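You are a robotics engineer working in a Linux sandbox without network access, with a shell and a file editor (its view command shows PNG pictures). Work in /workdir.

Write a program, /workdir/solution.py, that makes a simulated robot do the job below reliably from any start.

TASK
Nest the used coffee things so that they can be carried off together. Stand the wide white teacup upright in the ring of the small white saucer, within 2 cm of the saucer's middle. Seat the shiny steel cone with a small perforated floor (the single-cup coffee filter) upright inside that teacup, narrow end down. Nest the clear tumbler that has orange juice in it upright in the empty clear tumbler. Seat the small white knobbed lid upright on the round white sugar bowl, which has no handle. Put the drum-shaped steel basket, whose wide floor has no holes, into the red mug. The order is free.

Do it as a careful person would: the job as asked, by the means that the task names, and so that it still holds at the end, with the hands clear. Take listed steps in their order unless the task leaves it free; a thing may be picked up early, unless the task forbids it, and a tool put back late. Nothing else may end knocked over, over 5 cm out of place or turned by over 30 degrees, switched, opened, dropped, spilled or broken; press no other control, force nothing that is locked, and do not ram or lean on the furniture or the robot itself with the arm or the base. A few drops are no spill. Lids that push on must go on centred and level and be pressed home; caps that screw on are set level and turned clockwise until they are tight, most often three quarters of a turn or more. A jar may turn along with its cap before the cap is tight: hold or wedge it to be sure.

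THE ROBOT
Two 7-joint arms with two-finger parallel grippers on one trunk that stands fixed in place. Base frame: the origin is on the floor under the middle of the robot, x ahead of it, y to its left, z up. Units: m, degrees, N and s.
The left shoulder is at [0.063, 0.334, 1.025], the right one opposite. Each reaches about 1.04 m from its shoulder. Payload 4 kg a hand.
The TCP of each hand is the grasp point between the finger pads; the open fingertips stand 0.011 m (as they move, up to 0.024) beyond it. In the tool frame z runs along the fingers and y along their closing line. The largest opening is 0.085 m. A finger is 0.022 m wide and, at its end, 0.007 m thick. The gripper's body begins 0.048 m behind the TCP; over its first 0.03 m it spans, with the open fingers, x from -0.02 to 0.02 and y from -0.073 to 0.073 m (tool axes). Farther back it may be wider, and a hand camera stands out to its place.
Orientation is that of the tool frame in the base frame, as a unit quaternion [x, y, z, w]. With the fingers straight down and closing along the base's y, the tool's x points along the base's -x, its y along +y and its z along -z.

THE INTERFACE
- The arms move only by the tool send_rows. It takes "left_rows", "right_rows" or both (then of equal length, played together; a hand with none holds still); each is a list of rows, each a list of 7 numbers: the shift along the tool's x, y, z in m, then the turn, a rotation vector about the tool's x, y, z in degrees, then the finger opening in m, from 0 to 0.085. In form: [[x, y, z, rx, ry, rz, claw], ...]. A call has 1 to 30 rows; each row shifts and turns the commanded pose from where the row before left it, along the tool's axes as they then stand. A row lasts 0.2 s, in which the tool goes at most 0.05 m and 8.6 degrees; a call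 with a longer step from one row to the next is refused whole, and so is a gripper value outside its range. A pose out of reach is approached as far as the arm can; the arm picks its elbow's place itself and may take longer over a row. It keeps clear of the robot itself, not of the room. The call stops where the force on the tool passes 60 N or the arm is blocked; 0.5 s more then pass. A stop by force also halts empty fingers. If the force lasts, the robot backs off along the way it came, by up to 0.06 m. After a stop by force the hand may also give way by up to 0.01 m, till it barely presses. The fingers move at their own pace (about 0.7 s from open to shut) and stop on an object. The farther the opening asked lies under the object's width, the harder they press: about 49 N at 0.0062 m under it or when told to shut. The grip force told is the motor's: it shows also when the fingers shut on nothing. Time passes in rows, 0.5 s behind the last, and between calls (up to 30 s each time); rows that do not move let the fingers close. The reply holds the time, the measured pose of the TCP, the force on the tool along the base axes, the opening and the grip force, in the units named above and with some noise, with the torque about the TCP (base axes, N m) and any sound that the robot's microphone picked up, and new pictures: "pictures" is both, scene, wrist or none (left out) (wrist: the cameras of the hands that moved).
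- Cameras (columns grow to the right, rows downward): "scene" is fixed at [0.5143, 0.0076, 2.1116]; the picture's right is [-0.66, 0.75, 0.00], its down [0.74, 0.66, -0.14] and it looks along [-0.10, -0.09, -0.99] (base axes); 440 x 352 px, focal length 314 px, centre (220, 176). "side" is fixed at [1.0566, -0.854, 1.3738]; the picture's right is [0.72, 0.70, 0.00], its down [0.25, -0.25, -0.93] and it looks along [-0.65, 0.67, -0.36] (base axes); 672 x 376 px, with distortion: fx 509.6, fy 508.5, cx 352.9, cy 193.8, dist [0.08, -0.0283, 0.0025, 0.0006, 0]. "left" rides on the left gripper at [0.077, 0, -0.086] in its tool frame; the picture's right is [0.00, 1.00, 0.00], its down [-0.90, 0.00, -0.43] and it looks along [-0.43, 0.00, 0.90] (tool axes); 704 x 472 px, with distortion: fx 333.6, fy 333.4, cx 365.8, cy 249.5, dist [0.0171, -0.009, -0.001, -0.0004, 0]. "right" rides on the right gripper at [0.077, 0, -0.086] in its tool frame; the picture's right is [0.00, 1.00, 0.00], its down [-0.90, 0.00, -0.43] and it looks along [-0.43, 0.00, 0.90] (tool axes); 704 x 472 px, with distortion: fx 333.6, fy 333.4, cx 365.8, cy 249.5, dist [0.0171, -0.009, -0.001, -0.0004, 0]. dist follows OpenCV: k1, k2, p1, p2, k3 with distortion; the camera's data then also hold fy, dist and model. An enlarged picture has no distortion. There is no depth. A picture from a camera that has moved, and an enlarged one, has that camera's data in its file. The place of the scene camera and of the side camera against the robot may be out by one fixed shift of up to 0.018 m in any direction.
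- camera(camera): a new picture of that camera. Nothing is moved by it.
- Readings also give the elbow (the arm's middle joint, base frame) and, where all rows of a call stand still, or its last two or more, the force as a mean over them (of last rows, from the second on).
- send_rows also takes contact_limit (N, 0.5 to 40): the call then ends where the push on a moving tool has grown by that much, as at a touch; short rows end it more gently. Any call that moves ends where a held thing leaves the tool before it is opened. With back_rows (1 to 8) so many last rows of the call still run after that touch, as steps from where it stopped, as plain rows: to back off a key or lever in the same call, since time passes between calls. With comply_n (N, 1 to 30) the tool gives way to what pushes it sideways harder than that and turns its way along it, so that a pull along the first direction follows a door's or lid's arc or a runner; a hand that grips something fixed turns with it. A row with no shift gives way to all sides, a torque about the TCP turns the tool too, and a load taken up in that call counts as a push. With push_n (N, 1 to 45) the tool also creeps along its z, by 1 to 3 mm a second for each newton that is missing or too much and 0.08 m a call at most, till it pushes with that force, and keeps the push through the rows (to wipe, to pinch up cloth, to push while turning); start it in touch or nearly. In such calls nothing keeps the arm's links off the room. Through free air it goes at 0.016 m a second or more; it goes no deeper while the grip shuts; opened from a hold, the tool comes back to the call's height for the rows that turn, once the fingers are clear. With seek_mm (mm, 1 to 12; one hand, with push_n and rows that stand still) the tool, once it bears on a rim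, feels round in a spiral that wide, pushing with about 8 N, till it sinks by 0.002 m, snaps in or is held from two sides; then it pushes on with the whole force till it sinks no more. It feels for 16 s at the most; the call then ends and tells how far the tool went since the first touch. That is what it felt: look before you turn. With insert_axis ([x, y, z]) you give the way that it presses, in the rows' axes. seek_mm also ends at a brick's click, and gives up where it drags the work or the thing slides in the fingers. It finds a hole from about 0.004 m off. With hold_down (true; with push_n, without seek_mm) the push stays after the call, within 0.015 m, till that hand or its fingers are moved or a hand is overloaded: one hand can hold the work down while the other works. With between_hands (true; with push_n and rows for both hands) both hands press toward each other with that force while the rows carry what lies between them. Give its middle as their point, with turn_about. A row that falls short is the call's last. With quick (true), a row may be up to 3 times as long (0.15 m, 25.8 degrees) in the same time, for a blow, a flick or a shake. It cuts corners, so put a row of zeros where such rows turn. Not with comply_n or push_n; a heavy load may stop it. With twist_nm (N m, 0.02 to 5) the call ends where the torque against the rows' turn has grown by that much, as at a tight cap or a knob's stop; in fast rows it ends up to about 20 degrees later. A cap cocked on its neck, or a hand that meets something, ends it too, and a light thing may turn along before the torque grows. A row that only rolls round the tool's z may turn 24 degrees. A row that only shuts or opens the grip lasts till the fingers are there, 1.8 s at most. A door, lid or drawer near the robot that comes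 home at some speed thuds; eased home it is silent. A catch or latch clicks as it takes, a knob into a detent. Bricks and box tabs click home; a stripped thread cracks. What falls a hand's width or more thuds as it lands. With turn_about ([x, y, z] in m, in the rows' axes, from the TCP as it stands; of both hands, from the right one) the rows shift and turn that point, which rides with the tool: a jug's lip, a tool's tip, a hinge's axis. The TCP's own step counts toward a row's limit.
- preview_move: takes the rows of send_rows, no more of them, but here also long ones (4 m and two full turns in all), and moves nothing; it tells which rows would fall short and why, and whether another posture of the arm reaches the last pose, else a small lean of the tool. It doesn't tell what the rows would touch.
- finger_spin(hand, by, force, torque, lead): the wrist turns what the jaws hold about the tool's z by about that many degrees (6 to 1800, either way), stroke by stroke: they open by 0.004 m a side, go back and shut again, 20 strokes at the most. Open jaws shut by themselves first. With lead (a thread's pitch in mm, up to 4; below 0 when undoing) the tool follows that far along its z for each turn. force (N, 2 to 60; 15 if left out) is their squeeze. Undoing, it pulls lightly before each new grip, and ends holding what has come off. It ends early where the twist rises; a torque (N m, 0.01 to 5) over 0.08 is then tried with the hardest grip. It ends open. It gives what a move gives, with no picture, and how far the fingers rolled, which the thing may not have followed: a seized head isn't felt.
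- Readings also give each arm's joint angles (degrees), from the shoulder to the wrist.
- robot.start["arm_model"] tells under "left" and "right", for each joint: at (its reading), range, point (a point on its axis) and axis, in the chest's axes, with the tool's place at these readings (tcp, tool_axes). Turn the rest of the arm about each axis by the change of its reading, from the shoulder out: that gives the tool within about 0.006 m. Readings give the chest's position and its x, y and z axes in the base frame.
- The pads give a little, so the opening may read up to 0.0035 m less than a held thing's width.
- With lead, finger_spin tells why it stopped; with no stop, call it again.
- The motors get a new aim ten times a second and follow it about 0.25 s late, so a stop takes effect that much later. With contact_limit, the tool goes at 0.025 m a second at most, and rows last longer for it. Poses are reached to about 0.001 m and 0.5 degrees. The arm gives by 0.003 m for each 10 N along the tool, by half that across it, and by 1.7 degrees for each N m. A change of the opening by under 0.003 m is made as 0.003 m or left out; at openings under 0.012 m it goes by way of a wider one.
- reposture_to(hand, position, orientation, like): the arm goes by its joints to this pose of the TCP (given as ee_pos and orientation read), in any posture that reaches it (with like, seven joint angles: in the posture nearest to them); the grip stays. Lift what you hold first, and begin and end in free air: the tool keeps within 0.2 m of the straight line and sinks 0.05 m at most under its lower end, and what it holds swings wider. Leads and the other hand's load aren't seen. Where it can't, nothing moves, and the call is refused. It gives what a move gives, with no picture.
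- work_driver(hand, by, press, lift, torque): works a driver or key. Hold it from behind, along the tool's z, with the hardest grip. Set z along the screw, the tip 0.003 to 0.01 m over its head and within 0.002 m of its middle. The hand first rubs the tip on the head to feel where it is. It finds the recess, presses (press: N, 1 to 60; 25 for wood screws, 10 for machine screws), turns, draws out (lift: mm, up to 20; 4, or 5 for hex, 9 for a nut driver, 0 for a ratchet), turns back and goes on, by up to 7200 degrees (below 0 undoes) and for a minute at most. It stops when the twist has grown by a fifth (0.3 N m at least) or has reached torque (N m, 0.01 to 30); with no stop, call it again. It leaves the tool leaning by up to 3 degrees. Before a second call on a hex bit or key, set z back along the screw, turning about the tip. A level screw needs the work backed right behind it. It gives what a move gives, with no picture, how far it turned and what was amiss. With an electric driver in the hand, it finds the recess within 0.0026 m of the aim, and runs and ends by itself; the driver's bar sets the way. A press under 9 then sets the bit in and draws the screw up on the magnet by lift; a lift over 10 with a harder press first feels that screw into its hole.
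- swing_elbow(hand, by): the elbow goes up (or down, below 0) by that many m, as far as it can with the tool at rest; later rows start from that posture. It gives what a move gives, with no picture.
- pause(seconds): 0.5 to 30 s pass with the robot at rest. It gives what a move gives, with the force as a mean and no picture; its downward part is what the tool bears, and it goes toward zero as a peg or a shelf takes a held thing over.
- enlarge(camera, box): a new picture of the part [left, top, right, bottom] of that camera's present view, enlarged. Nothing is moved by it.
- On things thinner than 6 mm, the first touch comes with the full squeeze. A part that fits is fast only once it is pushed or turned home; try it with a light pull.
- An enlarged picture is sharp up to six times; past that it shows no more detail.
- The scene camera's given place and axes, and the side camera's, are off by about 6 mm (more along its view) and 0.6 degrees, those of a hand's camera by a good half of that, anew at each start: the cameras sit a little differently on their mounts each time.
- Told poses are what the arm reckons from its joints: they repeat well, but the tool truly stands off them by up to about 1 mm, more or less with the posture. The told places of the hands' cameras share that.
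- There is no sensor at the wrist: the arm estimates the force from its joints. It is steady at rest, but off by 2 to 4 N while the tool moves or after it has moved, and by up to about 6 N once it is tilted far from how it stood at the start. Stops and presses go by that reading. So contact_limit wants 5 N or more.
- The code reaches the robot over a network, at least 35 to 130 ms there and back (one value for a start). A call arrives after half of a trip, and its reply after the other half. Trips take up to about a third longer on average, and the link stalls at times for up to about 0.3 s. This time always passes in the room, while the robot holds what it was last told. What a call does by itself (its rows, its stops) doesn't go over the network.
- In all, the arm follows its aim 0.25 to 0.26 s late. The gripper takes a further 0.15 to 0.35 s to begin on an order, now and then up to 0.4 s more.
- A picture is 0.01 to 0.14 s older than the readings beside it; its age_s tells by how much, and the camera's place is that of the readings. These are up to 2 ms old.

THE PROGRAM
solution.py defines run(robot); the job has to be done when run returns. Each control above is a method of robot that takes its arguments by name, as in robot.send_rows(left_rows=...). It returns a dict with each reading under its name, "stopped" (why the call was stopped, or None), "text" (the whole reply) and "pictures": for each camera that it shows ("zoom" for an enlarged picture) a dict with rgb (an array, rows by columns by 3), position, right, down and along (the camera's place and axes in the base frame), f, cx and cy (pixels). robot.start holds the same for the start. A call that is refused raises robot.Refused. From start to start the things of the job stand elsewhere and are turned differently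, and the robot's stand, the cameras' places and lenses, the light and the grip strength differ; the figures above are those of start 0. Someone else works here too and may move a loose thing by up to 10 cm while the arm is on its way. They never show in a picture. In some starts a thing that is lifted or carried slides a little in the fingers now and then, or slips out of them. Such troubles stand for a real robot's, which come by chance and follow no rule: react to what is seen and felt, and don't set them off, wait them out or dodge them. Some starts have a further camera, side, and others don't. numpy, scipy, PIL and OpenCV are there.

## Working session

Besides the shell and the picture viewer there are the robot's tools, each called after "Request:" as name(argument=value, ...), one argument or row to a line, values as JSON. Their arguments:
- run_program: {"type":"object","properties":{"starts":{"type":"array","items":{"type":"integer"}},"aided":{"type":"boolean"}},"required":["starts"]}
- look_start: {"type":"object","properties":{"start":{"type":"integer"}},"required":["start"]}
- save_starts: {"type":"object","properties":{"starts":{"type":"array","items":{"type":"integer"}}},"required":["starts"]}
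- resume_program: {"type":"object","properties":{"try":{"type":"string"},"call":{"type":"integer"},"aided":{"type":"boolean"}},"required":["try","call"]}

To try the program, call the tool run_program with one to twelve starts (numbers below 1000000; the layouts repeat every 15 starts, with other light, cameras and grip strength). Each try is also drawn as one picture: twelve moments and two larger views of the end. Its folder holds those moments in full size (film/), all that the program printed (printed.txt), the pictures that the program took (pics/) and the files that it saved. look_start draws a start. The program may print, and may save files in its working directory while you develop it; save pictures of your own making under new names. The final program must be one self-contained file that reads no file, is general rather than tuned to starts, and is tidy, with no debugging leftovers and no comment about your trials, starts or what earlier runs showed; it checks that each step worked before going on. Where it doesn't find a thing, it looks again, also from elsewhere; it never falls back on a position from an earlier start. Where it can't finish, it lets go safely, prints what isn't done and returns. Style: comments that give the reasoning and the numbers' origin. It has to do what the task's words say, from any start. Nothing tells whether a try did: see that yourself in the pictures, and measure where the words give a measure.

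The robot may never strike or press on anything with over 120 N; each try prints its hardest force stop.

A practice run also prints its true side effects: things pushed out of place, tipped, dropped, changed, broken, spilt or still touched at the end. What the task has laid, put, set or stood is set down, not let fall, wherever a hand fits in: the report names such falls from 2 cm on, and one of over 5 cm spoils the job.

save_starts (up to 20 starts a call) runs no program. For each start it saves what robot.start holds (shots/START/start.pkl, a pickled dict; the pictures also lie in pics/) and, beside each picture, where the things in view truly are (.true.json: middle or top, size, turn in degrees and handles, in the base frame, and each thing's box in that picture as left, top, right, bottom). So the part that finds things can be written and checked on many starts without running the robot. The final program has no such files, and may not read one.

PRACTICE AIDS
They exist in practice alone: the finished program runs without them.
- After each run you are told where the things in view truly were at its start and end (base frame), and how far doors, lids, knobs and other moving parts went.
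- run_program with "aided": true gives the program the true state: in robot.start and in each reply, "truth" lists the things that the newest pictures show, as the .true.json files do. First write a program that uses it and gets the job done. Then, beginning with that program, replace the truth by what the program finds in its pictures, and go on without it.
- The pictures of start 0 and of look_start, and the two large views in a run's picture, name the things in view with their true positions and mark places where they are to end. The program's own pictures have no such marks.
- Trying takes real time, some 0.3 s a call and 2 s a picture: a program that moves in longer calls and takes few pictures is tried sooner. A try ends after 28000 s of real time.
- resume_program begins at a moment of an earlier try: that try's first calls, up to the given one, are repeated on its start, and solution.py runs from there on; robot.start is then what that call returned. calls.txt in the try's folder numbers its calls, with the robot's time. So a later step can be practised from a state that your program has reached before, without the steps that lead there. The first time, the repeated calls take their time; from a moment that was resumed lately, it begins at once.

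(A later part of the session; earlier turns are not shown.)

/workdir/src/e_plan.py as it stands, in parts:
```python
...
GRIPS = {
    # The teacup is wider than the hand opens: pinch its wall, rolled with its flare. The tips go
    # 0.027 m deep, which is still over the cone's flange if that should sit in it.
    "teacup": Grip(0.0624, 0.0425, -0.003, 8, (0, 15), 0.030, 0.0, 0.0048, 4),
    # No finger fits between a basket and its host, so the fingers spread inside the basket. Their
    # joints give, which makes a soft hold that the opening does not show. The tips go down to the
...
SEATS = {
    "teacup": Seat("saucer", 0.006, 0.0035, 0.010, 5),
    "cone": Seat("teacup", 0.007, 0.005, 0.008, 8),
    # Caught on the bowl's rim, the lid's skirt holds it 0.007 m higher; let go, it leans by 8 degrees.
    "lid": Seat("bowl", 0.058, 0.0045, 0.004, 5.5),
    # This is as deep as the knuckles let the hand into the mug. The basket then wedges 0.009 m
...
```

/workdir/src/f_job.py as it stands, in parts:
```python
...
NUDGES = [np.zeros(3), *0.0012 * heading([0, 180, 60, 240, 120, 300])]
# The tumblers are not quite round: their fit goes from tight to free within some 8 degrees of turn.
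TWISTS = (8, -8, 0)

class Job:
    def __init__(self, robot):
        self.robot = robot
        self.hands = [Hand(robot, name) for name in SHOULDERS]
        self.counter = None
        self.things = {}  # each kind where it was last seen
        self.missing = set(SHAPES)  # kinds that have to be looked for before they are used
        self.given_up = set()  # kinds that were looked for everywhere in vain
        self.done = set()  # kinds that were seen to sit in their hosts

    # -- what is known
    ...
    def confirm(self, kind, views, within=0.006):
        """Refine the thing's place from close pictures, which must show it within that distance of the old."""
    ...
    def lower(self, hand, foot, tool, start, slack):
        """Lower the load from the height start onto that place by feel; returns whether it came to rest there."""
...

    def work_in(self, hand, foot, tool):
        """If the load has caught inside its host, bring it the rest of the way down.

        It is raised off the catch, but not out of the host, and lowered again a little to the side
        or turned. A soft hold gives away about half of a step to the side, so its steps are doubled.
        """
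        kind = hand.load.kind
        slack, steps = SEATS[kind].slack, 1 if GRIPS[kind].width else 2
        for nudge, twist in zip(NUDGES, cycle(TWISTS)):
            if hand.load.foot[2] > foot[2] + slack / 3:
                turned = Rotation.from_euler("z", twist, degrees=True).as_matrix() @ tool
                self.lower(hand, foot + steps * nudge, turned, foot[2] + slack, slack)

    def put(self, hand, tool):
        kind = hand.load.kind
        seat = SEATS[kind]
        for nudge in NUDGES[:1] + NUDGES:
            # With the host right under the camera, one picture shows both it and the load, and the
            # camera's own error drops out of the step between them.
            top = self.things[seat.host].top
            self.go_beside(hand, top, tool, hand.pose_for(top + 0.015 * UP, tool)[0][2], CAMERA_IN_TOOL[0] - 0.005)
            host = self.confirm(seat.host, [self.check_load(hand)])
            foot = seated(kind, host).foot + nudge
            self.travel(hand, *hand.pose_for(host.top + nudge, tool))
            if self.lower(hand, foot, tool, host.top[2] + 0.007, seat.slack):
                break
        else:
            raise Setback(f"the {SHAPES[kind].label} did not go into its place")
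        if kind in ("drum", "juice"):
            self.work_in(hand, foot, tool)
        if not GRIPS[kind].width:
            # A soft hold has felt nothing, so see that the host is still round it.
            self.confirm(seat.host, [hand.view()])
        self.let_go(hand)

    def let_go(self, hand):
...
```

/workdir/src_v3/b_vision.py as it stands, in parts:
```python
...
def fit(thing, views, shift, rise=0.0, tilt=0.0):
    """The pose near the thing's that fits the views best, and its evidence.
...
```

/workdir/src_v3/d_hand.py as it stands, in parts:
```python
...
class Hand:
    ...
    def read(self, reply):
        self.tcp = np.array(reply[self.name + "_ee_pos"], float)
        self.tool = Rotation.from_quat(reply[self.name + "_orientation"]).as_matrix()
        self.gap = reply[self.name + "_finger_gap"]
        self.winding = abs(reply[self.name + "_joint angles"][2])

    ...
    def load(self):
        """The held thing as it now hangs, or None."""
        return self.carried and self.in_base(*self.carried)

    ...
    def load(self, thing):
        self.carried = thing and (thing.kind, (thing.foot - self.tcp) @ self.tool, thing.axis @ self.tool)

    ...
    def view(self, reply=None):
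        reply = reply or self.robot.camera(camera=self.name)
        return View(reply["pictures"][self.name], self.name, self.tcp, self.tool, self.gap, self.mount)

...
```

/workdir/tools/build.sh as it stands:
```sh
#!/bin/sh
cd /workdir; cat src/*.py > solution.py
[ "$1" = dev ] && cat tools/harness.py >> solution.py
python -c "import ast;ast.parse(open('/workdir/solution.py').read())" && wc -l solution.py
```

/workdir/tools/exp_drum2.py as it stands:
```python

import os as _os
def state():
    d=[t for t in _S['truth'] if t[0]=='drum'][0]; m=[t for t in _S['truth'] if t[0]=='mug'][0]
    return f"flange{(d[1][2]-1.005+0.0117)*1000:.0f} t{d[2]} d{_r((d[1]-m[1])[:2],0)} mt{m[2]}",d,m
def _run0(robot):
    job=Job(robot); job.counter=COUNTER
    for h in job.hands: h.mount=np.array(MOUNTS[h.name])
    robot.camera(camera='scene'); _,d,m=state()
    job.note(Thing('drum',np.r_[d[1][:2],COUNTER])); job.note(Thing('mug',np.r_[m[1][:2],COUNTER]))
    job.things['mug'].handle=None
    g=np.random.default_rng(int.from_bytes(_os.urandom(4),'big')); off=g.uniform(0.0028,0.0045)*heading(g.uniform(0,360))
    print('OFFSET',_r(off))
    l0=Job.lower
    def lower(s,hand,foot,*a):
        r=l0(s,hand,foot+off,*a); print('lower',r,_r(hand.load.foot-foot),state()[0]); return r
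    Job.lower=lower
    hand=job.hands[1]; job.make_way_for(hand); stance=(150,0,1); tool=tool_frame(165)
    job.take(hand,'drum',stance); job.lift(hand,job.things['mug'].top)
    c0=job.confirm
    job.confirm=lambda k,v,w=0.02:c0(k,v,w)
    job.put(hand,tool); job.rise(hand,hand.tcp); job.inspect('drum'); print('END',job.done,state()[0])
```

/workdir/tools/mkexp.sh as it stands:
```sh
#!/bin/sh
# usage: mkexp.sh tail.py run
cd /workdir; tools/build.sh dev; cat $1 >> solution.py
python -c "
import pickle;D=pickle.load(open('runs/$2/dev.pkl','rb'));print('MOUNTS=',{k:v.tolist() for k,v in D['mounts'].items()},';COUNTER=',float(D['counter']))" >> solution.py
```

```bash
cd /workdir && python - <<'E'
p='src/f_job.py'; s=open(p).read()
old=s[s.index('# The tumblers are not quite round'):s.index('\n\nclass Job')]
new='''# The tries (shift, turn) that free a load which has caught inside its host. A soft hold gives away
# about half of a shift. The tumblers are not quite round: some 8 degrees of turn ease a tight fit.
HOPS = {"drum": [(2 * nudge, 0) for nudge in NUDGES[1:]], "juice": list(zip(NUDGES, cycle((8, -8, 0))))}
'''
s=s.replace(old,new)
old=s[s.index('    def work_in('):s.index('    def put(self')]
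new='''    def work_in(self, hand, foot, tool):
        """If the load has caught inside its host, raise it off the catch, but not out, and lower it anew."""
        slack = SEATS[hand.load.kind].slack
        for shift, turn in HOPS.get(hand.load.kind, ()):
            if hand.load.foot[2] > foot[2] + slack / 3:
                turned = Rotation.from_euler("z", turn, degrees=True).as_matrix() @ tool
                self.lower(hand, foot + shift, turned, foot[2] + slack, slack)

'''
s=s.replace(old,new)
s=s.replace('''        if kind in ("drum", "juice"):
            self.work_in(hand, foot, tool)
        if not GRIPS[kind].width:
            # A soft hold has felt nothing, so see that the host is still round it.
            self.confirm(seat.host, [hand.view()])
''','''        if not GRIPS[kind].width:
            # A soft hold has felt no seat, so see that the host is still round it.
            self.confirm(seat.host, [hand.view()])
        self.work_in(hand, foot, tool)
''')
open(p,'w').write(s)
E
sed -i 's/job.confirm=lambda k,v,w=0.02:c0(k,v,w)/pass/' tools/exp_drum2.py; tools/mkexp.sh tools/exp_drum2.py 027_start80; sed -n 1,28p src/f_job.py
```

```text
1126 solution.py


# ---------------------------------------------------------------------------------------------
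# The job
# ---------------------------------------------------------------------------------------------

# The left hand's poses for the survey (x, y, z, yaw, pitch); the right hand takes their mirror
# images. They show each place in reach two to five times. The differing yaws and pitches are what
# separates a camera's mounting error from the counter's height.
SURVEY = [(0.50, 0.08, 1.24, 120, 30), (0.55, 0.07, 1.24, 180, 22), (0.48, 0.28, 1.20, 180, 0),
          (0.42, 0.38, 1.22, 215, 45), (0.48, 0.52, 1.24, 145, 20), (0.46, 0.54, 1.24, 225, 15),
          (0.48, 0.52, 1.24, 270, 22)]
PARK = (0.38, 0.56, 1.22, 215, 0)  # out of the other arm's way and over the tallest stack
WORKSPACE = ((0.55, 0.0), (0.32, 0.85))  # middle and half size of what the arms reach
HOVER = 0.09  # from this far over its grip, a thing shows whole past the fingers
SHIFTED = 0.10  # how far the other worker may have moved a thing
# Lid, basket and tumbler have about 0.002 m of play in their hosts. Where looking does not find
# the way in, the aim goes round by a good half of that play.
NUDGES = [np.zeros(3), *0.0012 * heading([0, 180, 60, 240, 120, 300])]
# The tries (shift, turn) that free a load which has caught inside its host. A soft hold gives away
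# about half of a shift. The tumblers are not quite round: some 8 degrees of turn ease a tight fit.
HOPS = {"drum": [(2 * nudge, 0) for nudge in NUDGES[1:]], "juice": list(zip(NUDGES, cycle((8, -8, 0))))}


class Job:
    def __init__(self, robot):
        self.robot = robot
        self.hands = [Hand(robot, name) for name in SHOULDERS]
```

Request:
resume_program(
  try="027_start80",
  call=105,
  aided=true,
)

```text
start 80: the program ran to its end; ended at 213 s after 28 calls; force stops 0; side effects: none; picture: runs/043_start80/film.png
truly, at the start (base frame, m): teacup middle [0.444, 0.386, 0.941], turned -90.0 degrees; saucer middle [0.578, 0.157, 0.92], turned 5.0 degrees; single filter basket middle [0.432, 0.061, 0.923], turned -26.0 degrees; teacup top [0.444, 0.398, 0.917], turned -90.0 degrees; sugar bowl lid middle [0.46, -0.07, 0.928], turned -90.0 degrees; sugar bowl middle [0.584, -0.018, 0.942], turned -33.0 degrees; tumbler middle [0.519, -0.17, 0.956], turned 5.0 degrees; tumbler middle [0.477, -0.492, 0.956], turned 140.0 degrees; blind filter basket middle [0.626, -0.219, 0.922], turned -3.0 degrees; mug middle [0.55, -0.366, 0.957], turned 9.0 degrees
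truly, at the end (base frame, m): teacup middle [0.576, 0.143, 0.947], turned -105.0 degrees; saucer middle [0.578, 0.157, 0.92], turned 5.0 degrees; single filter basket middle [0.579, 0.154, 0.936], turned -26.0 degrees; teacup top [0.579, 0.155, 0.923], turned -105.0 degrees; sugar bowl lid middle [0.583, -0.018, 0.986], turned -60.0 degrees; sugar bowl middle [0.584, -0.018, 0.942], turned -33.0 degrees; tumbler middle [0.519, -0.17, 0.956], turned 5.0 degrees; tumbler middle [0.477, -0.492, 0.956], turned 140.0 degrees; blind filter basket middle [0.535, -0.366, 0.962], turned 7.0 degrees; mug middle [0.551, -0.365, 0.957], turned 9.0 degrees; grinder brush middle [0.677, 0.651, 0.92], turned -88.0 degrees; steel milk jug middle [0.76, -0.54, 0.965], turned 110.0 degrees
truly, parts that move: two-cup button slides from 0 (shut) to 2 (open) mm: -0 at the start, -0 to -0 on the way, -0 at the end; hot water button slides from 0 (shut) to 2 (open) mm: -0 at the start, -0 to -0 on the way, -0 at the end; one-cup button slides from 0 (shut) to 2 (open) mm: -0 at the start, -0 to -0 on the way, -0 at the end; power button slides from 0 (shut) to 2 (open) mm: -0 at the start, -0 to -0 on the way, -0 at the end; steam wand turns from 0 (shut) to 38 (open) degrees: -0 at the start, -0 to -0 on the way, -0 at the end; steam knob turns from 0 (shut) to 90 (open) degrees: 0 at the start, 0 to 0 on the way, 0 at the end
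OFFSET [2.4, 1.6, 0.0]
lower True [2.6, 1.4, 17.7] flange1 t7 d[5.0, 0.0] mt0
lower True [2.2, 1.5, 0.6] flange-20 t13 d[4.0, 2.0] mt2
END {'drum'} flange-31 t14 d[2.0, 2.0] mt0
```

Request:
resume_program(
  try="027_start80",
  call=105,
  aided=true,
)

```text
start 80: the program ran to its end; ended at 225 s after 36 calls; force stops 0; side effects: none; picture: runs/044_start80/film.png
truly, at the start (base frame, m): teacup middle [0.444, 0.386, 0.941], turned -90.0 degrees; saucer middle [0.578, 0.157, 0.92], turned 5.0 degrees; single filter basket middle [0.432, 0.061, 0.923], turned -26.0 degrees; teacup top [0.444, 0.398, 0.917], turned -90.0 degrees; sugar bowl lid middle [0.46, -0.07, 0.928], turned -90.0 degrees; sugar bowl middle [0.584, -0.018, 0.942], turned -33.0 degrees; tumbler middle [0.519, -0.17, 0.956], turned 5.0 degrees; tumbler middle [0.477, -0.492, 0.956], turned 140.0 degrees; blind filter basket middle [0.626, -0.219, 0.922], turned -3.0 degrees; mug middle [0.55, -0.366, 0.957], turned 9.0 degrees
truly, at the end (base frame, m): teacup middle [0.576, 0.143, 0.947], turned -105.0 degrees; saucer middle [0.578, 0.157, 0.92], turned 5.0 degrees; single filter basket middle [0.579, 0.154, 0.936], turned -26.0 degrees; teacup top [0.579, 0.155, 0.923], turned -105.0 degrees; sugar bowl lid middle [0.583, -0.018, 0.986], turned -60.0 degrees; sugar bowl middle [0.584, -0.018, 0.942], turned -33.0 degrees; tumbler middle [0.519, -0.17, 0.956], turned 5.0 degrees; tumbler middle [0.477, -0.492, 0.956], turned 140.0 degrees; blind filter basket middle [0.529, -0.376, 0.935], turned 13.0 degrees; mug middle [0.546, -0.37, 0.957], turned 12.0 degrees; grinder brush middle [0.677, 0.651, 0.92], turned -88.0 degrees; steel milk jug middle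 [0.76, -0.54, 0.965], turned 110.0 degrees
truly, parts that move: two-cup button slides from 0 (shut) to 2 (open) mm: -0 at the start, -0 to -0 on the way, -0 at the end; hot water button slides from 0 (shut) to 2 (open) mm: -0 at the start, -0 to -0 on the way, -0 at the end; one-cup button slides from 0 (shut) to 2 (open) mm: -0 at the start, -0 to -0 on the way, -0 at the end; power button slides from 0 (shut) to 2 (open) mm: -0 at the start, -0 to -0 on the way, -0 at the end; steam wand turns from 0 (shut) to 38 (open) degrees: -0 at the start, -0 to -0 on the way, -0 at the end; steam knob turns from 0 (shut) to 90 (open) degrees: 0 at the start, 0 to 0 on the way, 0 at the end
OFFSET [-2.5, -3.4, 0.0]
lower True [-2.3, -3.2, 17.6] flange2 t2 d[-2.0, -5.0] mt0
lower True [-2.4, -3.0, 17.9] flange1 t4 d[1.0, -6.0] mt0
lower True [-2.7, -4.1, 18.1] flange1 t4 d[-3.0, -5.0] mt0
lower True [-1.9, -3.3, 15.8] flange-0 t8 d[2.0, -4.0] mt0
lower True [-2.5, -3.1, 16.2] flange1 t6 d[-1.0, -4.0] mt0
lower True [-2.6, -4.0, 0.1] flange-15 t6 d[-1.0, -1.0] mt0
END {'drum'} flange-58 t14 d[1.0, -2.0] mt0
```

Request:
resume_program(
  try="027_start80",
  call=105,
  aided=true,
)

```text
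start 80: the program ran to its end; ended at 224 s after 38 calls; force stops 0; side effects: none; picture: runs/045_start80/film.png
truly, at the start (base frame, m): teacup middle [0.444, 0.386, 0.941], turned -90.0 degrees; saucer middle [0.578, 0.157, 0.92], turned 5.0 degrees; single filter basket middle [0.432, 0.061, 0.923], turned -26.0 degrees; teacup top [0.444, 0.398, 0.917], turned -90.0 degrees; sugar bowl lid middle [0.46, -0.07, 0.928], turned -90.0 degrees; sugar bowl middle [0.584, -0.018, 0.942], turned -33.0 degrees; tumbler middle [0.519, -0.17, 0.956], turned 5.0 degrees; tumbler middle [0.477, -0.492, 0.956], turned 140.0 degrees; blind filter basket middle [0.626, -0.219, 0.922], turned -3.0 degrees; mug middle [0.55, -0.366, 0.957], turned 9.0 degrees
truly, at the end (base frame, m): teacup middle [0.576, 0.143, 0.947], turned -105.0 degrees; saucer middle [0.578, 0.157, 0.92], turned 5.0 degrees; single filter basket middle [0.579, 0.154, 0.936], turned -26.0 degrees; teacup top [0.579, 0.155, 0.923], turned -105.0 degrees; sugar bowl lid middle [0.583, -0.018, 0.986], turned -60.0 degrees; sugar bowl middle [0.584, -0.018, 0.942], turned -33.0 degrees; tumbler middle [0.519, -0.17, 0.956], turned 5.0 degrees; tumbler middle [0.477, -0.492, 0.956], turned 140.0 degrees; blind filter basket middle [0.532, -0.377, 0.935], turned 12.0 degrees; mug middle [0.548, -0.37, 0.957], turned 13.0 degrees; grinder brush middle [0.677, 0.651, 0.92], turned -88.0 degrees; steel milk jug middle [0.76, -0.54, 0.965], turned 110.0 degrees
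truly, parts that move: two-cup button slides from 0 (shut) to 2 (open) mm: -0 at the start, -0 to -0 on the way, -0 at the end; hot water button slides from 0 (shut) to 2 (open) mm: -0 at the start, -0 to -0 on the way, -0 at the end; one-cup button slides from 0 (shut) to 2 (open) mm: -0 at the start, -0 to -0 on the way, -0 at the end; power button slides from 0 (shut) to 2 (open) mm: -0 at the start, -0 to -0 on the way, -0 at the end; steam wand turns from 0 (shut) to 38 (open) degrees: -0 at the start, -0 to -0 on the way, -0 at the end; steam knob turns from 0 (shut) to 90 (open) degrees: 0 at the start, 0 to 0 on the way, 0 at the end
OFFSET [-0.3, -3.1, 0.0]
lower True [0.4, -3.0, 18.0] flange1 t0 d[1.0, -4.0] mt0
lower True [-0.1, -3.1, 17.9] flange1 t0 d[3.0, -5.0] mt0
lower True [-0.9, -2.1, 17.3] flange1 t3 d[-2.0, -5.0] mt0
lower True [-0.4, -3.5, 16.7] flange1 t5 d[2.0, -5.0] mt0
lower True [-0.0, -3.3, 17.3] flange1 t5 d[-1.0, -5.0] mt0
lower True [0.1, -3.1, 13.2] flange-2 t7 d[-0.0, -1.0] mt0
lower True [-1.1, -2.5, 16.9] flange1 t7 d[3.0, -5.0] mt0
END {'drum'} flange-58 t14 d[2.0, -3.0] mt0
```

```bash
cd /workdir && rm -f solution_v4_final.txt && tools/build.sh && awk 'length>120' solution.py | head -3; grep -n "open(\|pickle\|truth\|_log" solution.py; rm -rf src_v4; cp -r src src_v4; md5sum solution.py
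```

```text
1043 solution.py
bef7c343557ff4d3e57ef8c414640886  solution.py
```

Request:
run_program(
  starts=[1012,1013,1014,1015,1016,1017,1018,1019,1020,1021,1022,1023],
)

```text
start 1012: the program ran to its end; ended at 252 s after 174 calls; force stops 0; side effects: none; picture: runs/046_start1012/film.png
truly, at the start (base frame, m): teacup middle [0.455, 0.646, 0.941], turned -90.0 degrees; saucer middle [0.654, 0.388, 0.92], turned -172.0 degrees; single filter basket middle [0.602, 0.144, 0.923], turned -81.0 degrees; teacup top [0.455, 0.658, 0.917], turned -90.0 degrees; sugar bowl lid middle [0.436, 0.049, 0.928], turned -126.0 degrees; sugar bowl middle [0.567, 0.027, 0.942], turned 15.0 degrees; tumbler middle [0.46, -0.112, 0.956], turned -144.0 degrees; tumbler middle [0.437, -0.244, 0.956], turned -14.0 degrees; blind filter basket middle [0.609, -0.098, 0.922], turned 114.0 degrees; mug middle [0.505, -0.371, 0.957], turned -30.0 degrees
truly, at the end (base frame, m): teacup middle [0.652, 0.38, 0.947], turned -104.0 degrees; saucer middle [0.654, 0.388, 0.92], turned -172.0 degrees; single filter basket middle [0.656, 0.393, 0.936], turned -70.0 degrees; teacup top [0.655, 0.392, 0.923], turned -104.0 degrees; sugar bowl lid middle [0.567, 0.026, 0.986], turned -127.0 degrees; sugar bowl middle [0.567, 0.027, 0.942], turned 15.0 degrees; tumbler middle [0.438, -0.243, 1.03], turned -141.0 degrees; tumbler middle [0.437, -0.244, 0.956], turned -14.0 degrees; blind filter basket middle [0.487, -0.361, 0.935], turned 132.0 degrees; mug middle [0.505, -0.371, 0.957], turned -30.0 degrees; sponge middle [0.695, -0.57, 0.926]; teaspoon middle [0.695, 0.57, 0.917], turned -87.0 degrees
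truly, parts that move: one-cup button slides from 0 (shut) to 2 (open) mm: -0 at the start, -0 to -0 on the way, -0 at the end; power button slides from 0 (shut) to 2 (open) mm: -0 at the start, -0 to -0 on the way, -0 at the end; two-cup button slides from 0 (shut) to 2 (open) mm: -0 at the start, -0 to -0 on the way, -0 at the end; hot water button slides from 0 (shut) to 2 (open) mm: -0 at the start, -0 to -0 on the way, -0 at the end; grind size dial turns from 0 (shut) to 120 (open) degrees: 60 at the start, 60 to 60 on the way, 60 at the end; kitchen scale tare button slides from 0 (shut) to 2 (open) mm: -0 at the start, -0 to -0 on the way, -0 at the end; steam knob turns from 0 (shut) to 90 (open) degrees: 0 at the start, 0 to 0 on the way, 0 at the end; steam wand turns from 0 (shut) to 38 (open) degrees: -0 at the start, -0 to -0 on the way, -0 at the end

start 1013: the program ran to its end; ended at 262 s after 176 calls; force stops 0; side effects: none; picture: runs/046_start1013/film.png
truly, at the start (base frame, m): teacup middle [0.536, 0.519, 0.941], turned -90.0 degrees; saucer middle [0.58, 0.18, 0.92], turned -90.0 degrees; single filter basket middle [0.614, 0.041, 0.923], turned -49.0 degrees; teacup top [0.536, 0.531, 0.917], turned -90.0 degrees; sugar bowl lid middle [0.443, 0.032, 0.928], turned -89.0 degrees; sugar bowl middle [0.594, -0.123, 0.942], turned 4.0 degrees; tumbler middle [0.49, -0.188, 0.956], turned -179.0 degrees; tumbler middle [0.629, -0.404, 0.956], turned -150.0 degrees; blind filter basket middle [0.62, -0.239, 0.922], turned -3.0 degrees; mug middle [0.531, -0.555, 0.957], turned 33.0 degrees
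truly, at the end (base frame, m): teacup middle [0.576, 0.167, 0.947], turned -105.0 degrees; saucer middle [0.58, 0.18, 0.92], turned -90.0 degrees; single filter basket middle [0.579, 0.177, 0.936], turned -46.0 degrees; teacup top [0.579, 0.178, 0.923], turned -105.0 degrees; sugar bowl lid middle [0.594, -0.123, 0.986], turned -88.0 degrees; sugar bowl middle [0.594, -0.123, 0.942], turned 4.0 degrees; tumbler middle [0.63, -0.405, 1.03], turned 175.0 degrees; tumbler middle [0.63, -0.405, 0.956], turned -147.0 degrees; blind filter basket middle [0.516, -0.565, 0.966], turned 29.0 degrees; mug middle [0.531, -0.555, 0.957], turned 33.0 degrees; grinder brush middle [0.677, 0.651, 0.92], turned -88.0 degrees; sponge middle [0.695, -0.67, 0.926]
truly, parts that move: power button slides from 0 (shut) to 2 (open) mm: -0 at the start, -0 to -0 on the way, -0 at the end; one-cup button slides from 0 (shut) to 2 (open) mm: -0 at the start, -0 to -0 on the way, -0 at the end; two-cup button slides from 0 (shut) to 2 (open) mm: -0 at the start, -0 to -0 on the way, -0 at the end; grind size dial turns from 0 (shut) to 120 (open) degrees: 60 at the start, 60 to 60 on the way, 60 at the end; hot water button slides from 0 (shut) to 2 (open) mm: -0 at the start, -0 to -0 on the way, -0 at the end; grind button slides from 0 (shut) to 2 (open) mm: -0 at the start, -0 to -0 on the way, -0 at the end; kitchen scale tare button slides from 0 (shut) to 2 (open) mm: -0 at the start, -0 to -0 on the way, -0 at the end; steam knob turns from 0 (shut) to 90 (open) degrees: 0 at the start, 0 to 0 on the way, 0 at the end

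start 1014: the program ran to its end; ended at 258 s after 173 calls; force stops 0; side effects: none; picture: runs/046_start1014/film.png
truly, at the start (base frame, m): teacup middle [0.631, 0.483, 0.941], turned -90.0 degrees; saucer middle [0.506, 0.295, 0.92], turned 90.0 degrees; single filter basket middle [0.553, 0.086, 0.923], turned 147.0 degrees; teacup top [0.631, 0.495, 0.917], turned -90.0 degrees; sugar bowl lid middle [0.51, -0.02, 0.928], turned -90.0 degrees; sugar bowl middle [0.67, 0.043, 0.942], turned 3.0 degrees; tumbler middle [0.497, -0.129, 0.956], turned 117.0 degrees; tumbler middle [0.524, -0.485, 0.956], turned -161.0 degrees; blind filter basket middle [0.655, -0.145, 0.922], turned 147.0 degrees; mug middle [0.635, -0.333, 0.957], turned 4.0 degrees
truly, at the end (base frame, m): teacup middle [0.508, 0.286, 0.947], turned -88.0 degrees; saucer middle [0.506, 0.295, 0.92], turned 90.0 degrees; single filter basket middle [0.508, 0.298, 0.936], turned 148.0 degrees; teacup top [0.507, 0.298, 0.923], turned -88.0 degrees; sugar bowl lid middle [0.67, 0.042, 0.986], turned -75.0 degrees; sugar bowl middle [0.67, 0.043, 0.942], turned 3.0 degrees; tumbler middle [0.524, -0.485, 1.03], turned 102.0 degrees; tumbler middle [0.524, -0.485, 0.956], turned -161.0 degrees; blind filter basket middle [0.617, -0.334, 0.965], turned 148.0 degrees; mug middle [0.635, -0.333, 0.957], turned 4.0 degrees
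truly, parts that move: power button slides from 0 (shut) to 2 (open) mm: -0 at the start, -0 to -0 on the way, -0 at the end; one-cup button slides from 0 (shut) to 2 (open) mm: -0 at the start, -0 to -0 on the way, -0 at the end; two-cup button slides from 0 (shut) to 2 (open) mm: -0 at the start, -0 to -0 on the way, -0 at the end; hot water button slides from 0 (shut) to 2 (open) mm: -0 at the start, -0 to -0 on the way, -0 at the end; grind size dial turns from 0 (shut) to 120 (open) degrees: 60 at the start, 60 to 60 on the way, 60 at the end; steam knob turns from 0 (shut) to 90 (open) degrees: 0 at the start, 0 to 0 on the way, 0 at the end; kitchen scale tare button slides from 0 (shut) to 2 (open) mm: -0 at the start, -0 to -0 on the way, -0 at the end; steam wand turns from 0 (shut) to 38 (open) degrees: -0 at the start, -0 to -0 on the way, -0 at the end

start 1015: the program ran to its end; ended at 259 s after 175 calls; force stops 0; side effects: none; picture: runs/046_start1015/film.png
truly, at the start (base frame, m): teacup middle [0.537, 0.575, 0.941], turned -90.0 degrees; saucer middle [0.487, 0.4, 0.92], turned -42.0 degrees; single filter basket middle [0.574, 0.039, 0.923], turned -158.0 degrees; teacup top [0.537, 0.587, 0.917], turned -90.0 degrees; sugar bowl lid middle [0.513, 0.203, 0.928], turned -21.0 degrees; sugar bowl middle [0.609, -0.072, 0.942], turned -97.0 degrees; tumbler middle [0.466, -0.128, 0.956], turned -75.0 degrees; tumbler middle [0.445, -0.403, 0.956], turned -107.0 degrees; blind filter basket middle [0.611, -0.189, 0.922], turned -51.0 degrees; mug middle [0.585, -0.462, 0.957], turned -36.0 degrees
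truly, at the end (base frame, m): teacup middle [0.485, 0.39, 0.947], turned -103.0 degrees; saucer middle [0.487, 0.4, 0.92], turned -42.0 degrees; single filter basket middle [0.488, 0.403, 0.936], turned -142.0 degrees; teacup top [0.488, 0.402, 0.923], turned -103.0 degrees; sugar bowl lid middle [0.609, -0.072, 0.986], turned -20.0 degrees; sugar bowl middle [0.609, -0.072, 0.942], turned -97.0 degrees; tumbler middle [0.445, -0.404, 1.03], turned -81.0 degrees; tumbler middle [0.445, -0.404, 0.956], turned -107.0 degrees; blind filter basket middle [0.573, -0.448, 0.935], turned -6.0 degrees; mug middle [0.585, -0.461, 0.957], turned -37.0 degrees; sponge middle [0.695, -0.62, 0.926]; teaspoon middle [0.695, 0.52, 0.917], turned -87.0 degrees; grinder brush middle [0.677, 0.701, 0.92], turned -88.0 degrees
truly, parts that move: power button slides from 0 (shut) to 2 (open) mm: -0 at the start, -0 to -0 on the way, -0 at the end; one-cup button slides from 0 (shut) to 2 (open) mm: -0 at the start, -0 to -0 on the way, -0 at the end; two-cup button slides from 0 (shut) to 2 (open) mm: -0 at the start, -0 to -0 on the way, -0 at the end; hot water button slides from 0 (shut) to 2 (open) mm: -0 at the start, -0 to -0 on the way, -0 at the end; grind size dial turns from 0 (shut) to 120 (open) degrees: 60 at the start, 60 to 60 on the way, 60 at the end; kitchen scale tare button slides from 0 (shut) to 2 (open) mm: -0 at the start, -0 to -0 on the way, -0 at the end; steam knob turns from 0 (shut) to 90 (open) degrees: 0 at the start, 0 to 0 on the way, 0 at the end; steam wand turns from 0 (shut) to 38 (open) degrees: -0 at the start, -0 to -0 on the way, -0 at the end

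start 1016: the program ran to its end; ended at 274 s after 186 calls; force stops 0; side effects: none; picture: runs/046_start1016/film.png
truly, at the start (base frame, m): teacup middle [0.445, 0.489, 0.941], turned -90.0 degrees; saucer middle [0.458, 0.301, 0.92], turned -82.0 degrees; single filter basket middle [0.569, 0.083, 0.923], turned -94.0 degrees; teacup top [0.445, 0.501, 0.917], turned -90.0 degrees; sugar bowl lid middle [0.451, -0.02, 0.928], turned -1.0 degrees; sugar bowl middle [0.455, 0.152, 0.942], turned -4.0 degrees; tumbler middle [0.455, -0.159, 0.956], turned 72.0 degrees; tumbler middle [0.441, -0.421, 0.956], turned -19.0 degrees; blind filter basket middle [0.618, -0.169, 0.922], turned -84.0 degrees; mug middle [0.586, -0.464, 0.957], turned 27.0 degrees
truly, at the end (base frame, m): teacup middle [0.46, 0.289, 0.947], turned -86.0 degrees; saucer middle [0.458, 0.301, 0.92], turned -82.0 degrees; single filter basket middle [0.46, 0.301, 0.936], turned -94.0 degrees; teacup top [0.459, 0.301, 0.923], turned -86.0 degrees; sugar bowl lid middle [0.455, 0.152, 0.986], turned -1.0 degrees; sugar bowl middle [0.455, 0.152, 0.942], turned -4.0 degrees; tumbler middle [0.441, -0.421, 1.03], turned 58.0 degrees; tumbler middle [0.441, -0.421, 0.956], turned -19.0 degrees; blind filter basket middle [0.57, -0.472, 0.964], turned -99.0 degrees; mug middle [0.586, -0.464, 0.957], turned 27.0 degrees; sponge middle [0.695, -0.62, 0.926]; teaspoon middle [0.695, 0.52, 0.917], turned -87.0 degrees; grinder brush middle [0.677, 0.701, 0.92], turned -88.0 degrees
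truly, parts that move: power button slides from 0 (shut) to 2 (open) mm: -0 at the start, -0 to -0 on the way, -0 at the end; one-cup button slides from 0 (shut) to 2 (open) mm: -0 at the start, -0 to -0 on the way, -0 at the end; two-cup button slides from 0 (shut) to 2 (open) mm: -0 at the start, -0 to -0 on the way, -0 at the end; hot water button slides from 0 (shut) to 2 (open) mm: -0 at the start, -0 to -0 on the way, -0 at the end; kitchen scale tare button slides from 0 (shut) to 2 (open) mm: -0 at the start, -0 to -0 on the way, -0 at the end; steam knob turns from 0 (shut) to 90 (open) degrees: 0 at the start, 0 to 0 on the way, 0 at the end; steam wand turns from 0 (shut) to 38 (open) degrees: -0 at the start, -0 to -0 on the way, -0 at the end; top drawer slides from 0 (shut) to 475 (open) mm: 0 at the start, 0 to 0 on the way, 0 at the end
Setback: the teacup is not where it was.

start 1017: the program ran to its end; ended at 456 s after 300 calls; force stops 0; side effects: single basket was dropped, not set down; picture: runs/046_start1017/film.png
truly, at the start (base frame, m): teacup middle [0.613, 0.372, 0.941], turned -90.0 degrees; saucer middle [0.737, 0.223, 0.92], turned -91.0 degrees; single filter basket middle [0.502, 0.141, 0.923], turned 131.0 degrees; teacup top [0.613, 0.384, 0.917], turned -90.0 degrees; sugar bowl lid middle [0.559, 0.0, 0.928], turned -111.0 degrees; sugar bowl middle [0.672, 0.018, 0.942], turned -179.0 degrees; tumbler middle [0.52, -0.138, 0.956], turned -127.0 degrees; tumbler middle [0.655, -0.394, 0.956], turned 166.0 degrees; blind filter basket middle [0.673, -0.151, 0.922], turned -80.0 degrees; mug middle [0.494, -0.415, 0.957], turned -173.0 degrees
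truly, at the end (base frame, m): teacup middle [0.738, 0.213, 0.947], turned -91.0 degrees; saucer middle [0.737, 0.223, 0.92], turned -91.0 degrees; single filter basket middle [0.25, -0.158, 0.013], turned 87.0 degrees; teacup top [0.739, 0.225, 0.923], turned -91.0 degrees; sugar bowl lid middle [0.673, 0.017, 0.986], turned -110.0 degrees; sugar bowl middle [0.672, 0.018, 0.942], turned -178.0 degrees; tumbler middle [0.655, -0.394, 1.03], turned -142.0 degrees; tumbler middle [0.655, -0.394, 0.956], turned 166.0 degrees; blind filter basket middle [0.512, -0.413, 0.966], turned -97.0 degrees; mug middle [0.494, -0.415, 0.957], turned -173.0 degrees
truly, parts that move: power button slides from 0 (shut) to 2 (open) mm: -0 at the start, -0 to -0 on the way, -0 at the end; one-cup button slides from 0 (shut) to 2 (open) mm: -0 at the start, -0 to -0 on the way, -0 at the end; two-cup button slides from 0 (shut) to 2 (open) mm: -0 at the start, -0 to -0 on the way, -0 at the end; hot water button slides from 0 (shut) to 2 (open) mm: -0 at the start, -0 to -0 on the way, -0 at the end; grind size dial turns from 0 (shut) to 120 (open) degrees: 60 at the start, 60 to 60 on the way, 60 at the end; steam knob turns from 0 (shut) to 90 (open) degrees: 0 at the start, 0 to 0 on the way, 0 at the end; kitchen scale tare button slides from 0 (shut) to 2 (open) mm: -0 at the start, -0 to -0 on the way, -0 at the end; grind button slides from 0 (shut) to 2 (open) mm: -0 at the start, -0 to -0 on the way, -0 at the end
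Setback: the cone filter did not go into its place.
Setback: the cone filter is not where it was.
Setback: the cone filter is not to be seen.
Not done: the cone filter is not seated in or on the teacup.

start 1018: the program ran to its end; ended at 264 s after 177 calls; force stops 0; side effects: none; picture: runs/046_start1018/film.png
truly, at the start (base frame, m): teacup middle [0.492, 0.46, 0.941], turned -90.0 degrees; saucer middle [0.58, 0.28, 0.92], turned -90.0 degrees; single filter basket middle [0.472, -0.011, 0.923], turned 105.0 degrees; teacup top [0.492, 0.472, 0.917], turned -90.0 degrees; sugar bowl lid middle [0.622, -0.07, 0.928], turned -99.0 degrees; sugar bowl middle [0.595, 0.054, 0.942], turned 25.0 degrees; tumbler middle [0.418, -0.131, 0.956], turned -90.0 degrees; tumbler middle [0.452, -0.239, 0.956], turned 83.0 degrees; blind filter basket middle [0.516, -0.137, 0.922], turned -22.0 degrees; mug middle [0.605, -0.39, 0.957], turned -75.0 degrees
truly, at the end (base frame, m): teacup middle [0.579, 0.27, 0.947], turned -104.0 degrees; saucer middle [0.58, 0.28, 0.92], turned -90.0 degrees; single filter basket middle [0.581, 0.282, 0.936], turned 90.0 degrees; teacup top [0.582, 0.281, 0.923], turned -104.0 degrees; sugar bowl lid middle [0.595, 0.054, 0.986], turned -100.0 degrees; sugar bowl middle [0.595, 0.054, 0.942], turned 25.0 degrees; tumbler middle [0.452, -0.239, 1.03], turned -89.0 degrees; tumbler middle [0.452, -0.239, 0.956], turned 83.0 degrees; blind filter basket middle [0.599, -0.377, 0.935], turned -55.0 degrees; mug middle [0.604, -0.392, 0.957], turned -74.0 degrees; sponge middle [0.695, -0.57, 0.926]; teaspoon middle [0.695, 0.57, 0.917], turned -87.0 degrees
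truly, parts that move: two-cup button slides from 0 (shut) to 2 (open) mm: -0 at the start, -0 to -0 on the way, -0 at the end; hot water button slides from 0 (shut) to 2 (open) mm: -0 at the start, -0 to -0 on the way, -0 at the end; grind size dial turns from 0 (shut) to 120 (open) degrees: 60 at the start, 60 to 60 on the way, 60 at the end; steam knob turns from 0 (shut) to 90 (open) degrees: 0 at the start, 0 to 0 on the way, 0 at the end; kitchen scale tare button slides from 0 (shut) to 2 (open) mm: -0 at the start, -0 to -0 on the way, -0 at the end; steam wand turns from 0 (shut) to 38 (open) degrees: -0 at the start, -0 to -0 on the way, -0 at the end

start 1019: the program ran to its end; ended at 278 s after 178 calls; force stops 0; side effects: none; picture: runs/046_start1019/film.png
truly, at the start (base frame, m): teacup middle [0.611, 0.563, 0.941], turned -90.0 degrees; saucer middle [0.564, 0.288, 0.92], turned -177.0 degrees; single filter basket middle [0.467, 0.145, 0.923], turned -175.0 degrees; teacup top [0.611, 0.575, 0.917], turned -90.0 degrees; sugar bowl lid middle [0.482, -0.004, 0.928], turned 149.0 degrees; sugar bowl middle [0.619, 0.115, 0.942], turned 7.0 degrees; tumbler middle [0.451, -0.122, 0.956], turned 23.0 degrees; tumbler middle [0.567, -0.228, 0.956], turned -85.0 degrees; blind filter basket middle [0.609, -0.076, 0.922], turned 42.0 degrees; mug middle [0.477, -0.482, 0.957], turned 9.0 degrees
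truly, at the end (base frame, m): teacup middle [0.563, 0.279, 0.947], turned -106.0 degrees; saucer middle [0.564, 0.288, 0.92], turned -177.0 degrees; single filter basket middle [0.567, 0.289, 0.936], turned -174.0 degrees; teacup top [0.566, 0.29, 0.923], turned -106.0 degrees; sugar bowl lid middle [0.62, 0.115, 0.986], turned 164.0 degrees; sugar bowl middle [0.619, 0.115, 0.942], turned 6.0 degrees; tumbler middle [0.568, -0.228, 1.03], turned 16.0 degrees; tumbler middle [0.568, -0.228, 0.956], turned -86.0 degrees; blind filter basket middle [0.459, -0.485, 0.966], turned 27.0 degrees; mug middle [0.477, -0.482, 0.957], turned 9.0 degrees; sponge middle [0.695, -0.57, 0.926]; teaspoon middle [0.695, 0.57, 0.917], turned -87.0 degrees
truly, parts that move: power button slides from 0 (shut) to 2 (open) mm: -0 at the start, -0 to -0 on the way, -0 at the end; one-cup button slides from 0 (shut) to 2 (open) mm: -0 at the start, -0 to -0 on the way, -0 at the end; two-cup button slides from 0 (shut) to 2 (open) mm: -0 at the start, -0 to -0 on the way, -0 at the end; hot water button slides from 0 (shut) to 2 (open) mm: -0 at the start, -0 to -0 on the way, -0 at the end; grind size dial turns from 0 (shut) to 120 (open) degrees: 60 at the start, 60 to 60 on the way, 60 at the end; kitchen scale tare button slides from 0 (shut) to 2 (open) mm: -0 at the start, -0 to -0 on the way, -0 at the end; steam knob turns from 0 (shut) to 90 (open) degrees: 0 at the start, 0 to 0 on the way, 0 at the end; steam wand turns from 0 (shut) to 38 (open) degrees: -0 at the start, -0 to -0 on the way, -0 at the end

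start 1020: the program ran to its end; ended at 263 s after 177 calls; force stops 0; side effects: none; picture: runs/046_start1020/film.png
truly, at the start (base frame, m): teacup middle [0.485, 0.399, 0.941], turned -90.0 degrees; saucer middle [0.645, 0.253, 0.92], turned -50.0 degrees; single filter basket middle [0.48, 0.199, 0.923], turned -100.0 degrees; teacup top [0.485, 0.411, 0.917], turned -90.0 degrees; sugar bowl lid middle [0.481, -0.026, 0.928], turned 36.0 degrees; sugar bowl middle [0.634, 0.049, 0.942], turned 65.0 degrees; tumbler middle [0.555, -0.194, 0.956], turned 64.0 degrees; tumbler middle [0.481, -0.442, 0.956], turned -146.0 degrees; blind filter basket middle [0.643, -0.087, 0.922], turned -84.0 degrees; mug middle [0.55, -0.573, 0.957], turned -174.0 degrees
truly, at the end (base frame, m): teacup middle [0.643, 0.241, 0.947], turned -106.0 degrees; saucer middle [0.645, 0.253, 0.92], turned -50.0 degrees; single filter basket middle [0.646, 0.252, 0.936], turned -100.0 degrees; teacup top [0.646, 0.253, 0.923], turned -106.0 degrees; sugar bowl lid middle [0.634, 0.048, 0.986], turned 36.0 degrees; sugar bowl middle [0.634, 0.049, 0.942], turned 65.0 degrees; tumbler middle [0.482, -0.442, 1.03], turned 41.0 degrees; tumbler middle [0.482, -0.442, 0.956], turned -145.0 degrees; blind filter basket middle [0.57, -0.574, 0.935], turned -118.0 degrees; mug middle [0.551, -0.573, 0.957], turned -175.0 degrees
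truly, parts that move: power button slides from 0 (shut) to 2 (open) mm: -0 at the start, -0 to -0 on the way, -0 at the end; one-cup button slides from 0 (shut) to 2 (open) mm: -0 at the start, -0 to -0 on the way, -0 at the end; two-cup button slides from 0 (shut) to 2 (open) mm: -0 at the start, -0 to -0 on the way, -0 at the end; hot water button slides from 0 (shut) to 2 (open) mm: -0 at the start, -0 to -0 on the way, -0 at the end; grind size dial turns from 0 (shut) to 120 (open) degrees: 60 at the start, 60 to 60 on the way, 60 at the end; steam knob turns from 0 (shut) to 90 (open) degrees: 0 at the start, 0 to 0 on the way, 0 at the end; kitchen scale tare button slides from 0 (shut) to 2 (open) mm: -0 at the start, -0 to -0 on the way, -0 at the end; steam wand turns from 0 (shut) to 38 (open) degrees: -0 at the start, -0 to -0 on the way, -0 at the end

start 1021: the program ran to its end; ended at 262 s after 172 calls; force stops 0; side effects: none; picture: runs/046_start1021/film.png
truly, at the start (base frame, m): teacup middle [0.473, 0.188, 0.941], turned -90.0 degrees; saucer middle [0.654, 0.212, 0.92], turned 103.0 degrees; single filter basket middle [0.557, 0.039, 0.923], turned -105.0 degrees; teacup top [0.473, 0.2, 0.917], turned -90.0 degrees; sugar bowl lid middle [0.51, -0.084, 0.928], turned 13.0 degrees; sugar bowl middle [0.662, -0.07, 0.942], turned -175.0 degrees; tumbler middle [0.476, -0.23, 0.956], turned -169.0 degrees; tumbler middle [0.586, -0.554, 0.956], turned 171.0 degrees; blind filter basket middle [0.668, -0.179, 0.922], turned -117.0 degrees; mug middle [0.683, -0.319, 0.957], turned 42.0 degrees
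truly, at the end (base frame, m): teacup middle [0.656, 0.202, 0.947], turned -91.0 degrees; saucer middle [0.654, 0.212, 0.92], turned 103.0 degrees; single filter basket middle [0.656, 0.212, 0.936], turned -90.0 degrees; teacup top [0.656, 0.214, 0.923], turned -91.0 degrees; sugar bowl lid middle [0.662, -0.069, 0.986], turned 13.0 degrees; sugar bowl middle [0.662, -0.07, 0.942], turned -175.0 degrees; tumbler middle [0.586, -0.554, 1.03], turned 177.0 degrees; tumbler middle [0.586, -0.554, 0.956], turned 171.0 degrees; blind filter basket middle [0.67, -0.331, 0.964], turned -71.0 degrees; mug middle [0.683, -0.319, 0.957], turned 42.0 degrees
truly, parts that move: power button slides from 0 (shut) to 2 (open) mm: -0 at the start, -0 to -0 on the way, -0 at the end; one-cup button slides from 0 (shut) to 2 (open) mm: -0 at the start, -0 to -0 on the way, -0 at the end; two-cup button slides from 0 (shut) to 2 (open) mm: -0 at the start, -0 to -0 on the way, -0 at the end; grind size dial turns from 0 (shut) to 120 (open) degrees: 60 at the start, 60 to 60 on the way, 60 at the end; hot water button slides from 0 (shut) to 2 (open) mm: -0 at the start, -0 to -0 on the way, -0 at the end; kitchen scale tare button slides from 0 (shut) to 2 (open) mm: -0 at the start, -0 to -0 on the way, -0 at the end; steam wand turns from 0 (shut) to 38 (open) degrees: -0 at the start, -0 to -0 on the way, -0 at the end; steam knob turns from 0 (shut) to 90 (open) degrees: 0 at the start, 0 to 0 on the way, 0 at the end

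start 1022: the program ran to its end; ended at 289 s after 185 calls; force stops 0; side effects: none; picture: runs/046_start1022/film.png
truly, at the start (base frame, m): teacup middle [0.375, 0.248, 0.941], turned -90.0 degrees; saucer middle [0.522, 0.191, 0.92], turned 0.0 degrees; single filter basket middle [0.388, 0.072, 0.923], turned -169.0 degrees; teacup top [0.375, 0.26, 0.917], turned -90.0 degrees; sugar bowl lid middle [0.41, -0.07, 0.928], turned -90.0 degrees; sugar bowl middle [0.547, -0.008, 0.942], turned -71.0 degrees; tumbler middle [0.477, -0.186, 0.956], turned 99.0 degrees; tumbler middle [0.457, -0.319, 0.956], turned -105.0 degrees; blind filter basket middle [0.57, -0.25, 0.922], turned -90.0 degrees; mug middle [0.493, -0.491, 0.957], turned -54.0 degrees
truly, at the end (base frame, m): teacup middle [0.522, 0.179, 0.947], turned -90.0 degrees; saucer middle [0.522, 0.191, 0.92], turned 0.0 degrees; single filter basket middle [0.521, 0.191, 0.936], turned -168.0 degrees; teacup top [0.522, 0.192, 0.923], turned -90.0 degrees; sugar bowl lid middle [0.546, -0.008, 0.986], turned -75.0 degrees; sugar bowl middle [0.547, -0.008, 0.942], turned -71.0 degrees; tumbler middle [0.457, -0.319, 1.03], turned 100.0 degrees; tumbler middle [0.457, -0.319, 0.956], turned -105.0 degrees; blind filter basket middle [0.486, -0.478, 0.965], turned -91.0 degrees; mug middle [0.493, -0.491, 0.957], turned -54.0 degrees; sponge middle [0.645, -0.67, 0.926]; teaspoon middle [0.645, 0.47, 0.917], turned -87.0 degrees; steel milk jug middle [0.71, -0.54, 0.965], turned 110.0 degrees
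truly, parts that move: kitchen scale tare button slides from 0 (shut) to 2 (open) mm: -0 at the start, -0 to -0 on the way, -0 at the end; steam wand turns from 0 (shut) to 38 (open) degrees: -0 at the start, -0 to -0 on the way, -0 at the end; top drawer slides from 0 (shut) to 475 (open) mm: 0 at the start, 0 to 0 on the way, 0 at the end
Setback: the teacup is not where it was.

start 1023: the program ran to its end; ended at 283 s after 186 calls; force stops 0; side effects: none; picture: runs/046_start1023/film.png
truly, at the start (base frame, m): teacup middle [0.549, 0.385, 0.941], turned -90.0 degrees; saucer middle [0.572, 0.196, 0.92], turned -179.0 degrees; single filter basket middle [0.436, 0.122, 0.923], turned 163.0 degrees; teacup top [0.549, 0.397, 0.917], turned -90.0 degrees; sugar bowl lid middle [0.441, 0.01, 0.928], turned -55.0 degrees; sugar bowl middle [0.584, 0.03, 0.942], turned -126.0 degrees; tumbler middle [0.433, -0.182, 0.956], turned -66.0 degrees; tumbler middle [0.578, -0.377, 0.956], turned -139.0 degrees; blind filter basket middle [0.587, -0.176, 0.922], turned 151.0 degrees; mug middle [0.445, -0.437, 0.957], turned 103.0 degrees
truly, at the end (base frame, m): teacup middle [0.573, 0.183, 0.947], turned -88.0 degrees; saucer middle [0.572, 0.196, 0.92], turned -179.0 degrees; single filter basket middle [0.571, 0.195, 0.936], turned 165.0 degrees; teacup top [0.572, 0.195, 0.923], turned -88.0 degrees; sugar bowl lid middle [0.585, 0.03, 0.986], turned -55.0 degrees; sugar bowl middle [0.584, 0.03, 0.942], turned -126.0 degrees; tumbler middle [0.579, -0.377, 1.03], turned -83.0 degrees; tumbler middle [0.578, -0.377, 0.956], turned -139.0 degrees; blind filter basket middle [0.446, -0.454, 0.935], turned 133.0 degrees;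 mug middle [0.445, -0.437, 0.957], turned 101.0 degrees; sponge middle [0.695, -0.62, 0.926]; teaspoon middle [0.695, 0.52, 0.917], turned -87.0 degrees; grinder brush middle [0.677, 0.701, 0.92], turned -88.0 degrees
truly, parts that move: kitchen scale tare button slides from 0 (shut) to 2 (open) mm: -0 at the start, -0 to -0 on the way, -0 at the end; steam wand turns from 0 (shut) to 38 (open) degrees: -0 at the start, -0 to -0 on the way, -0 at the end
Setback: the teacup is not where it was.
```

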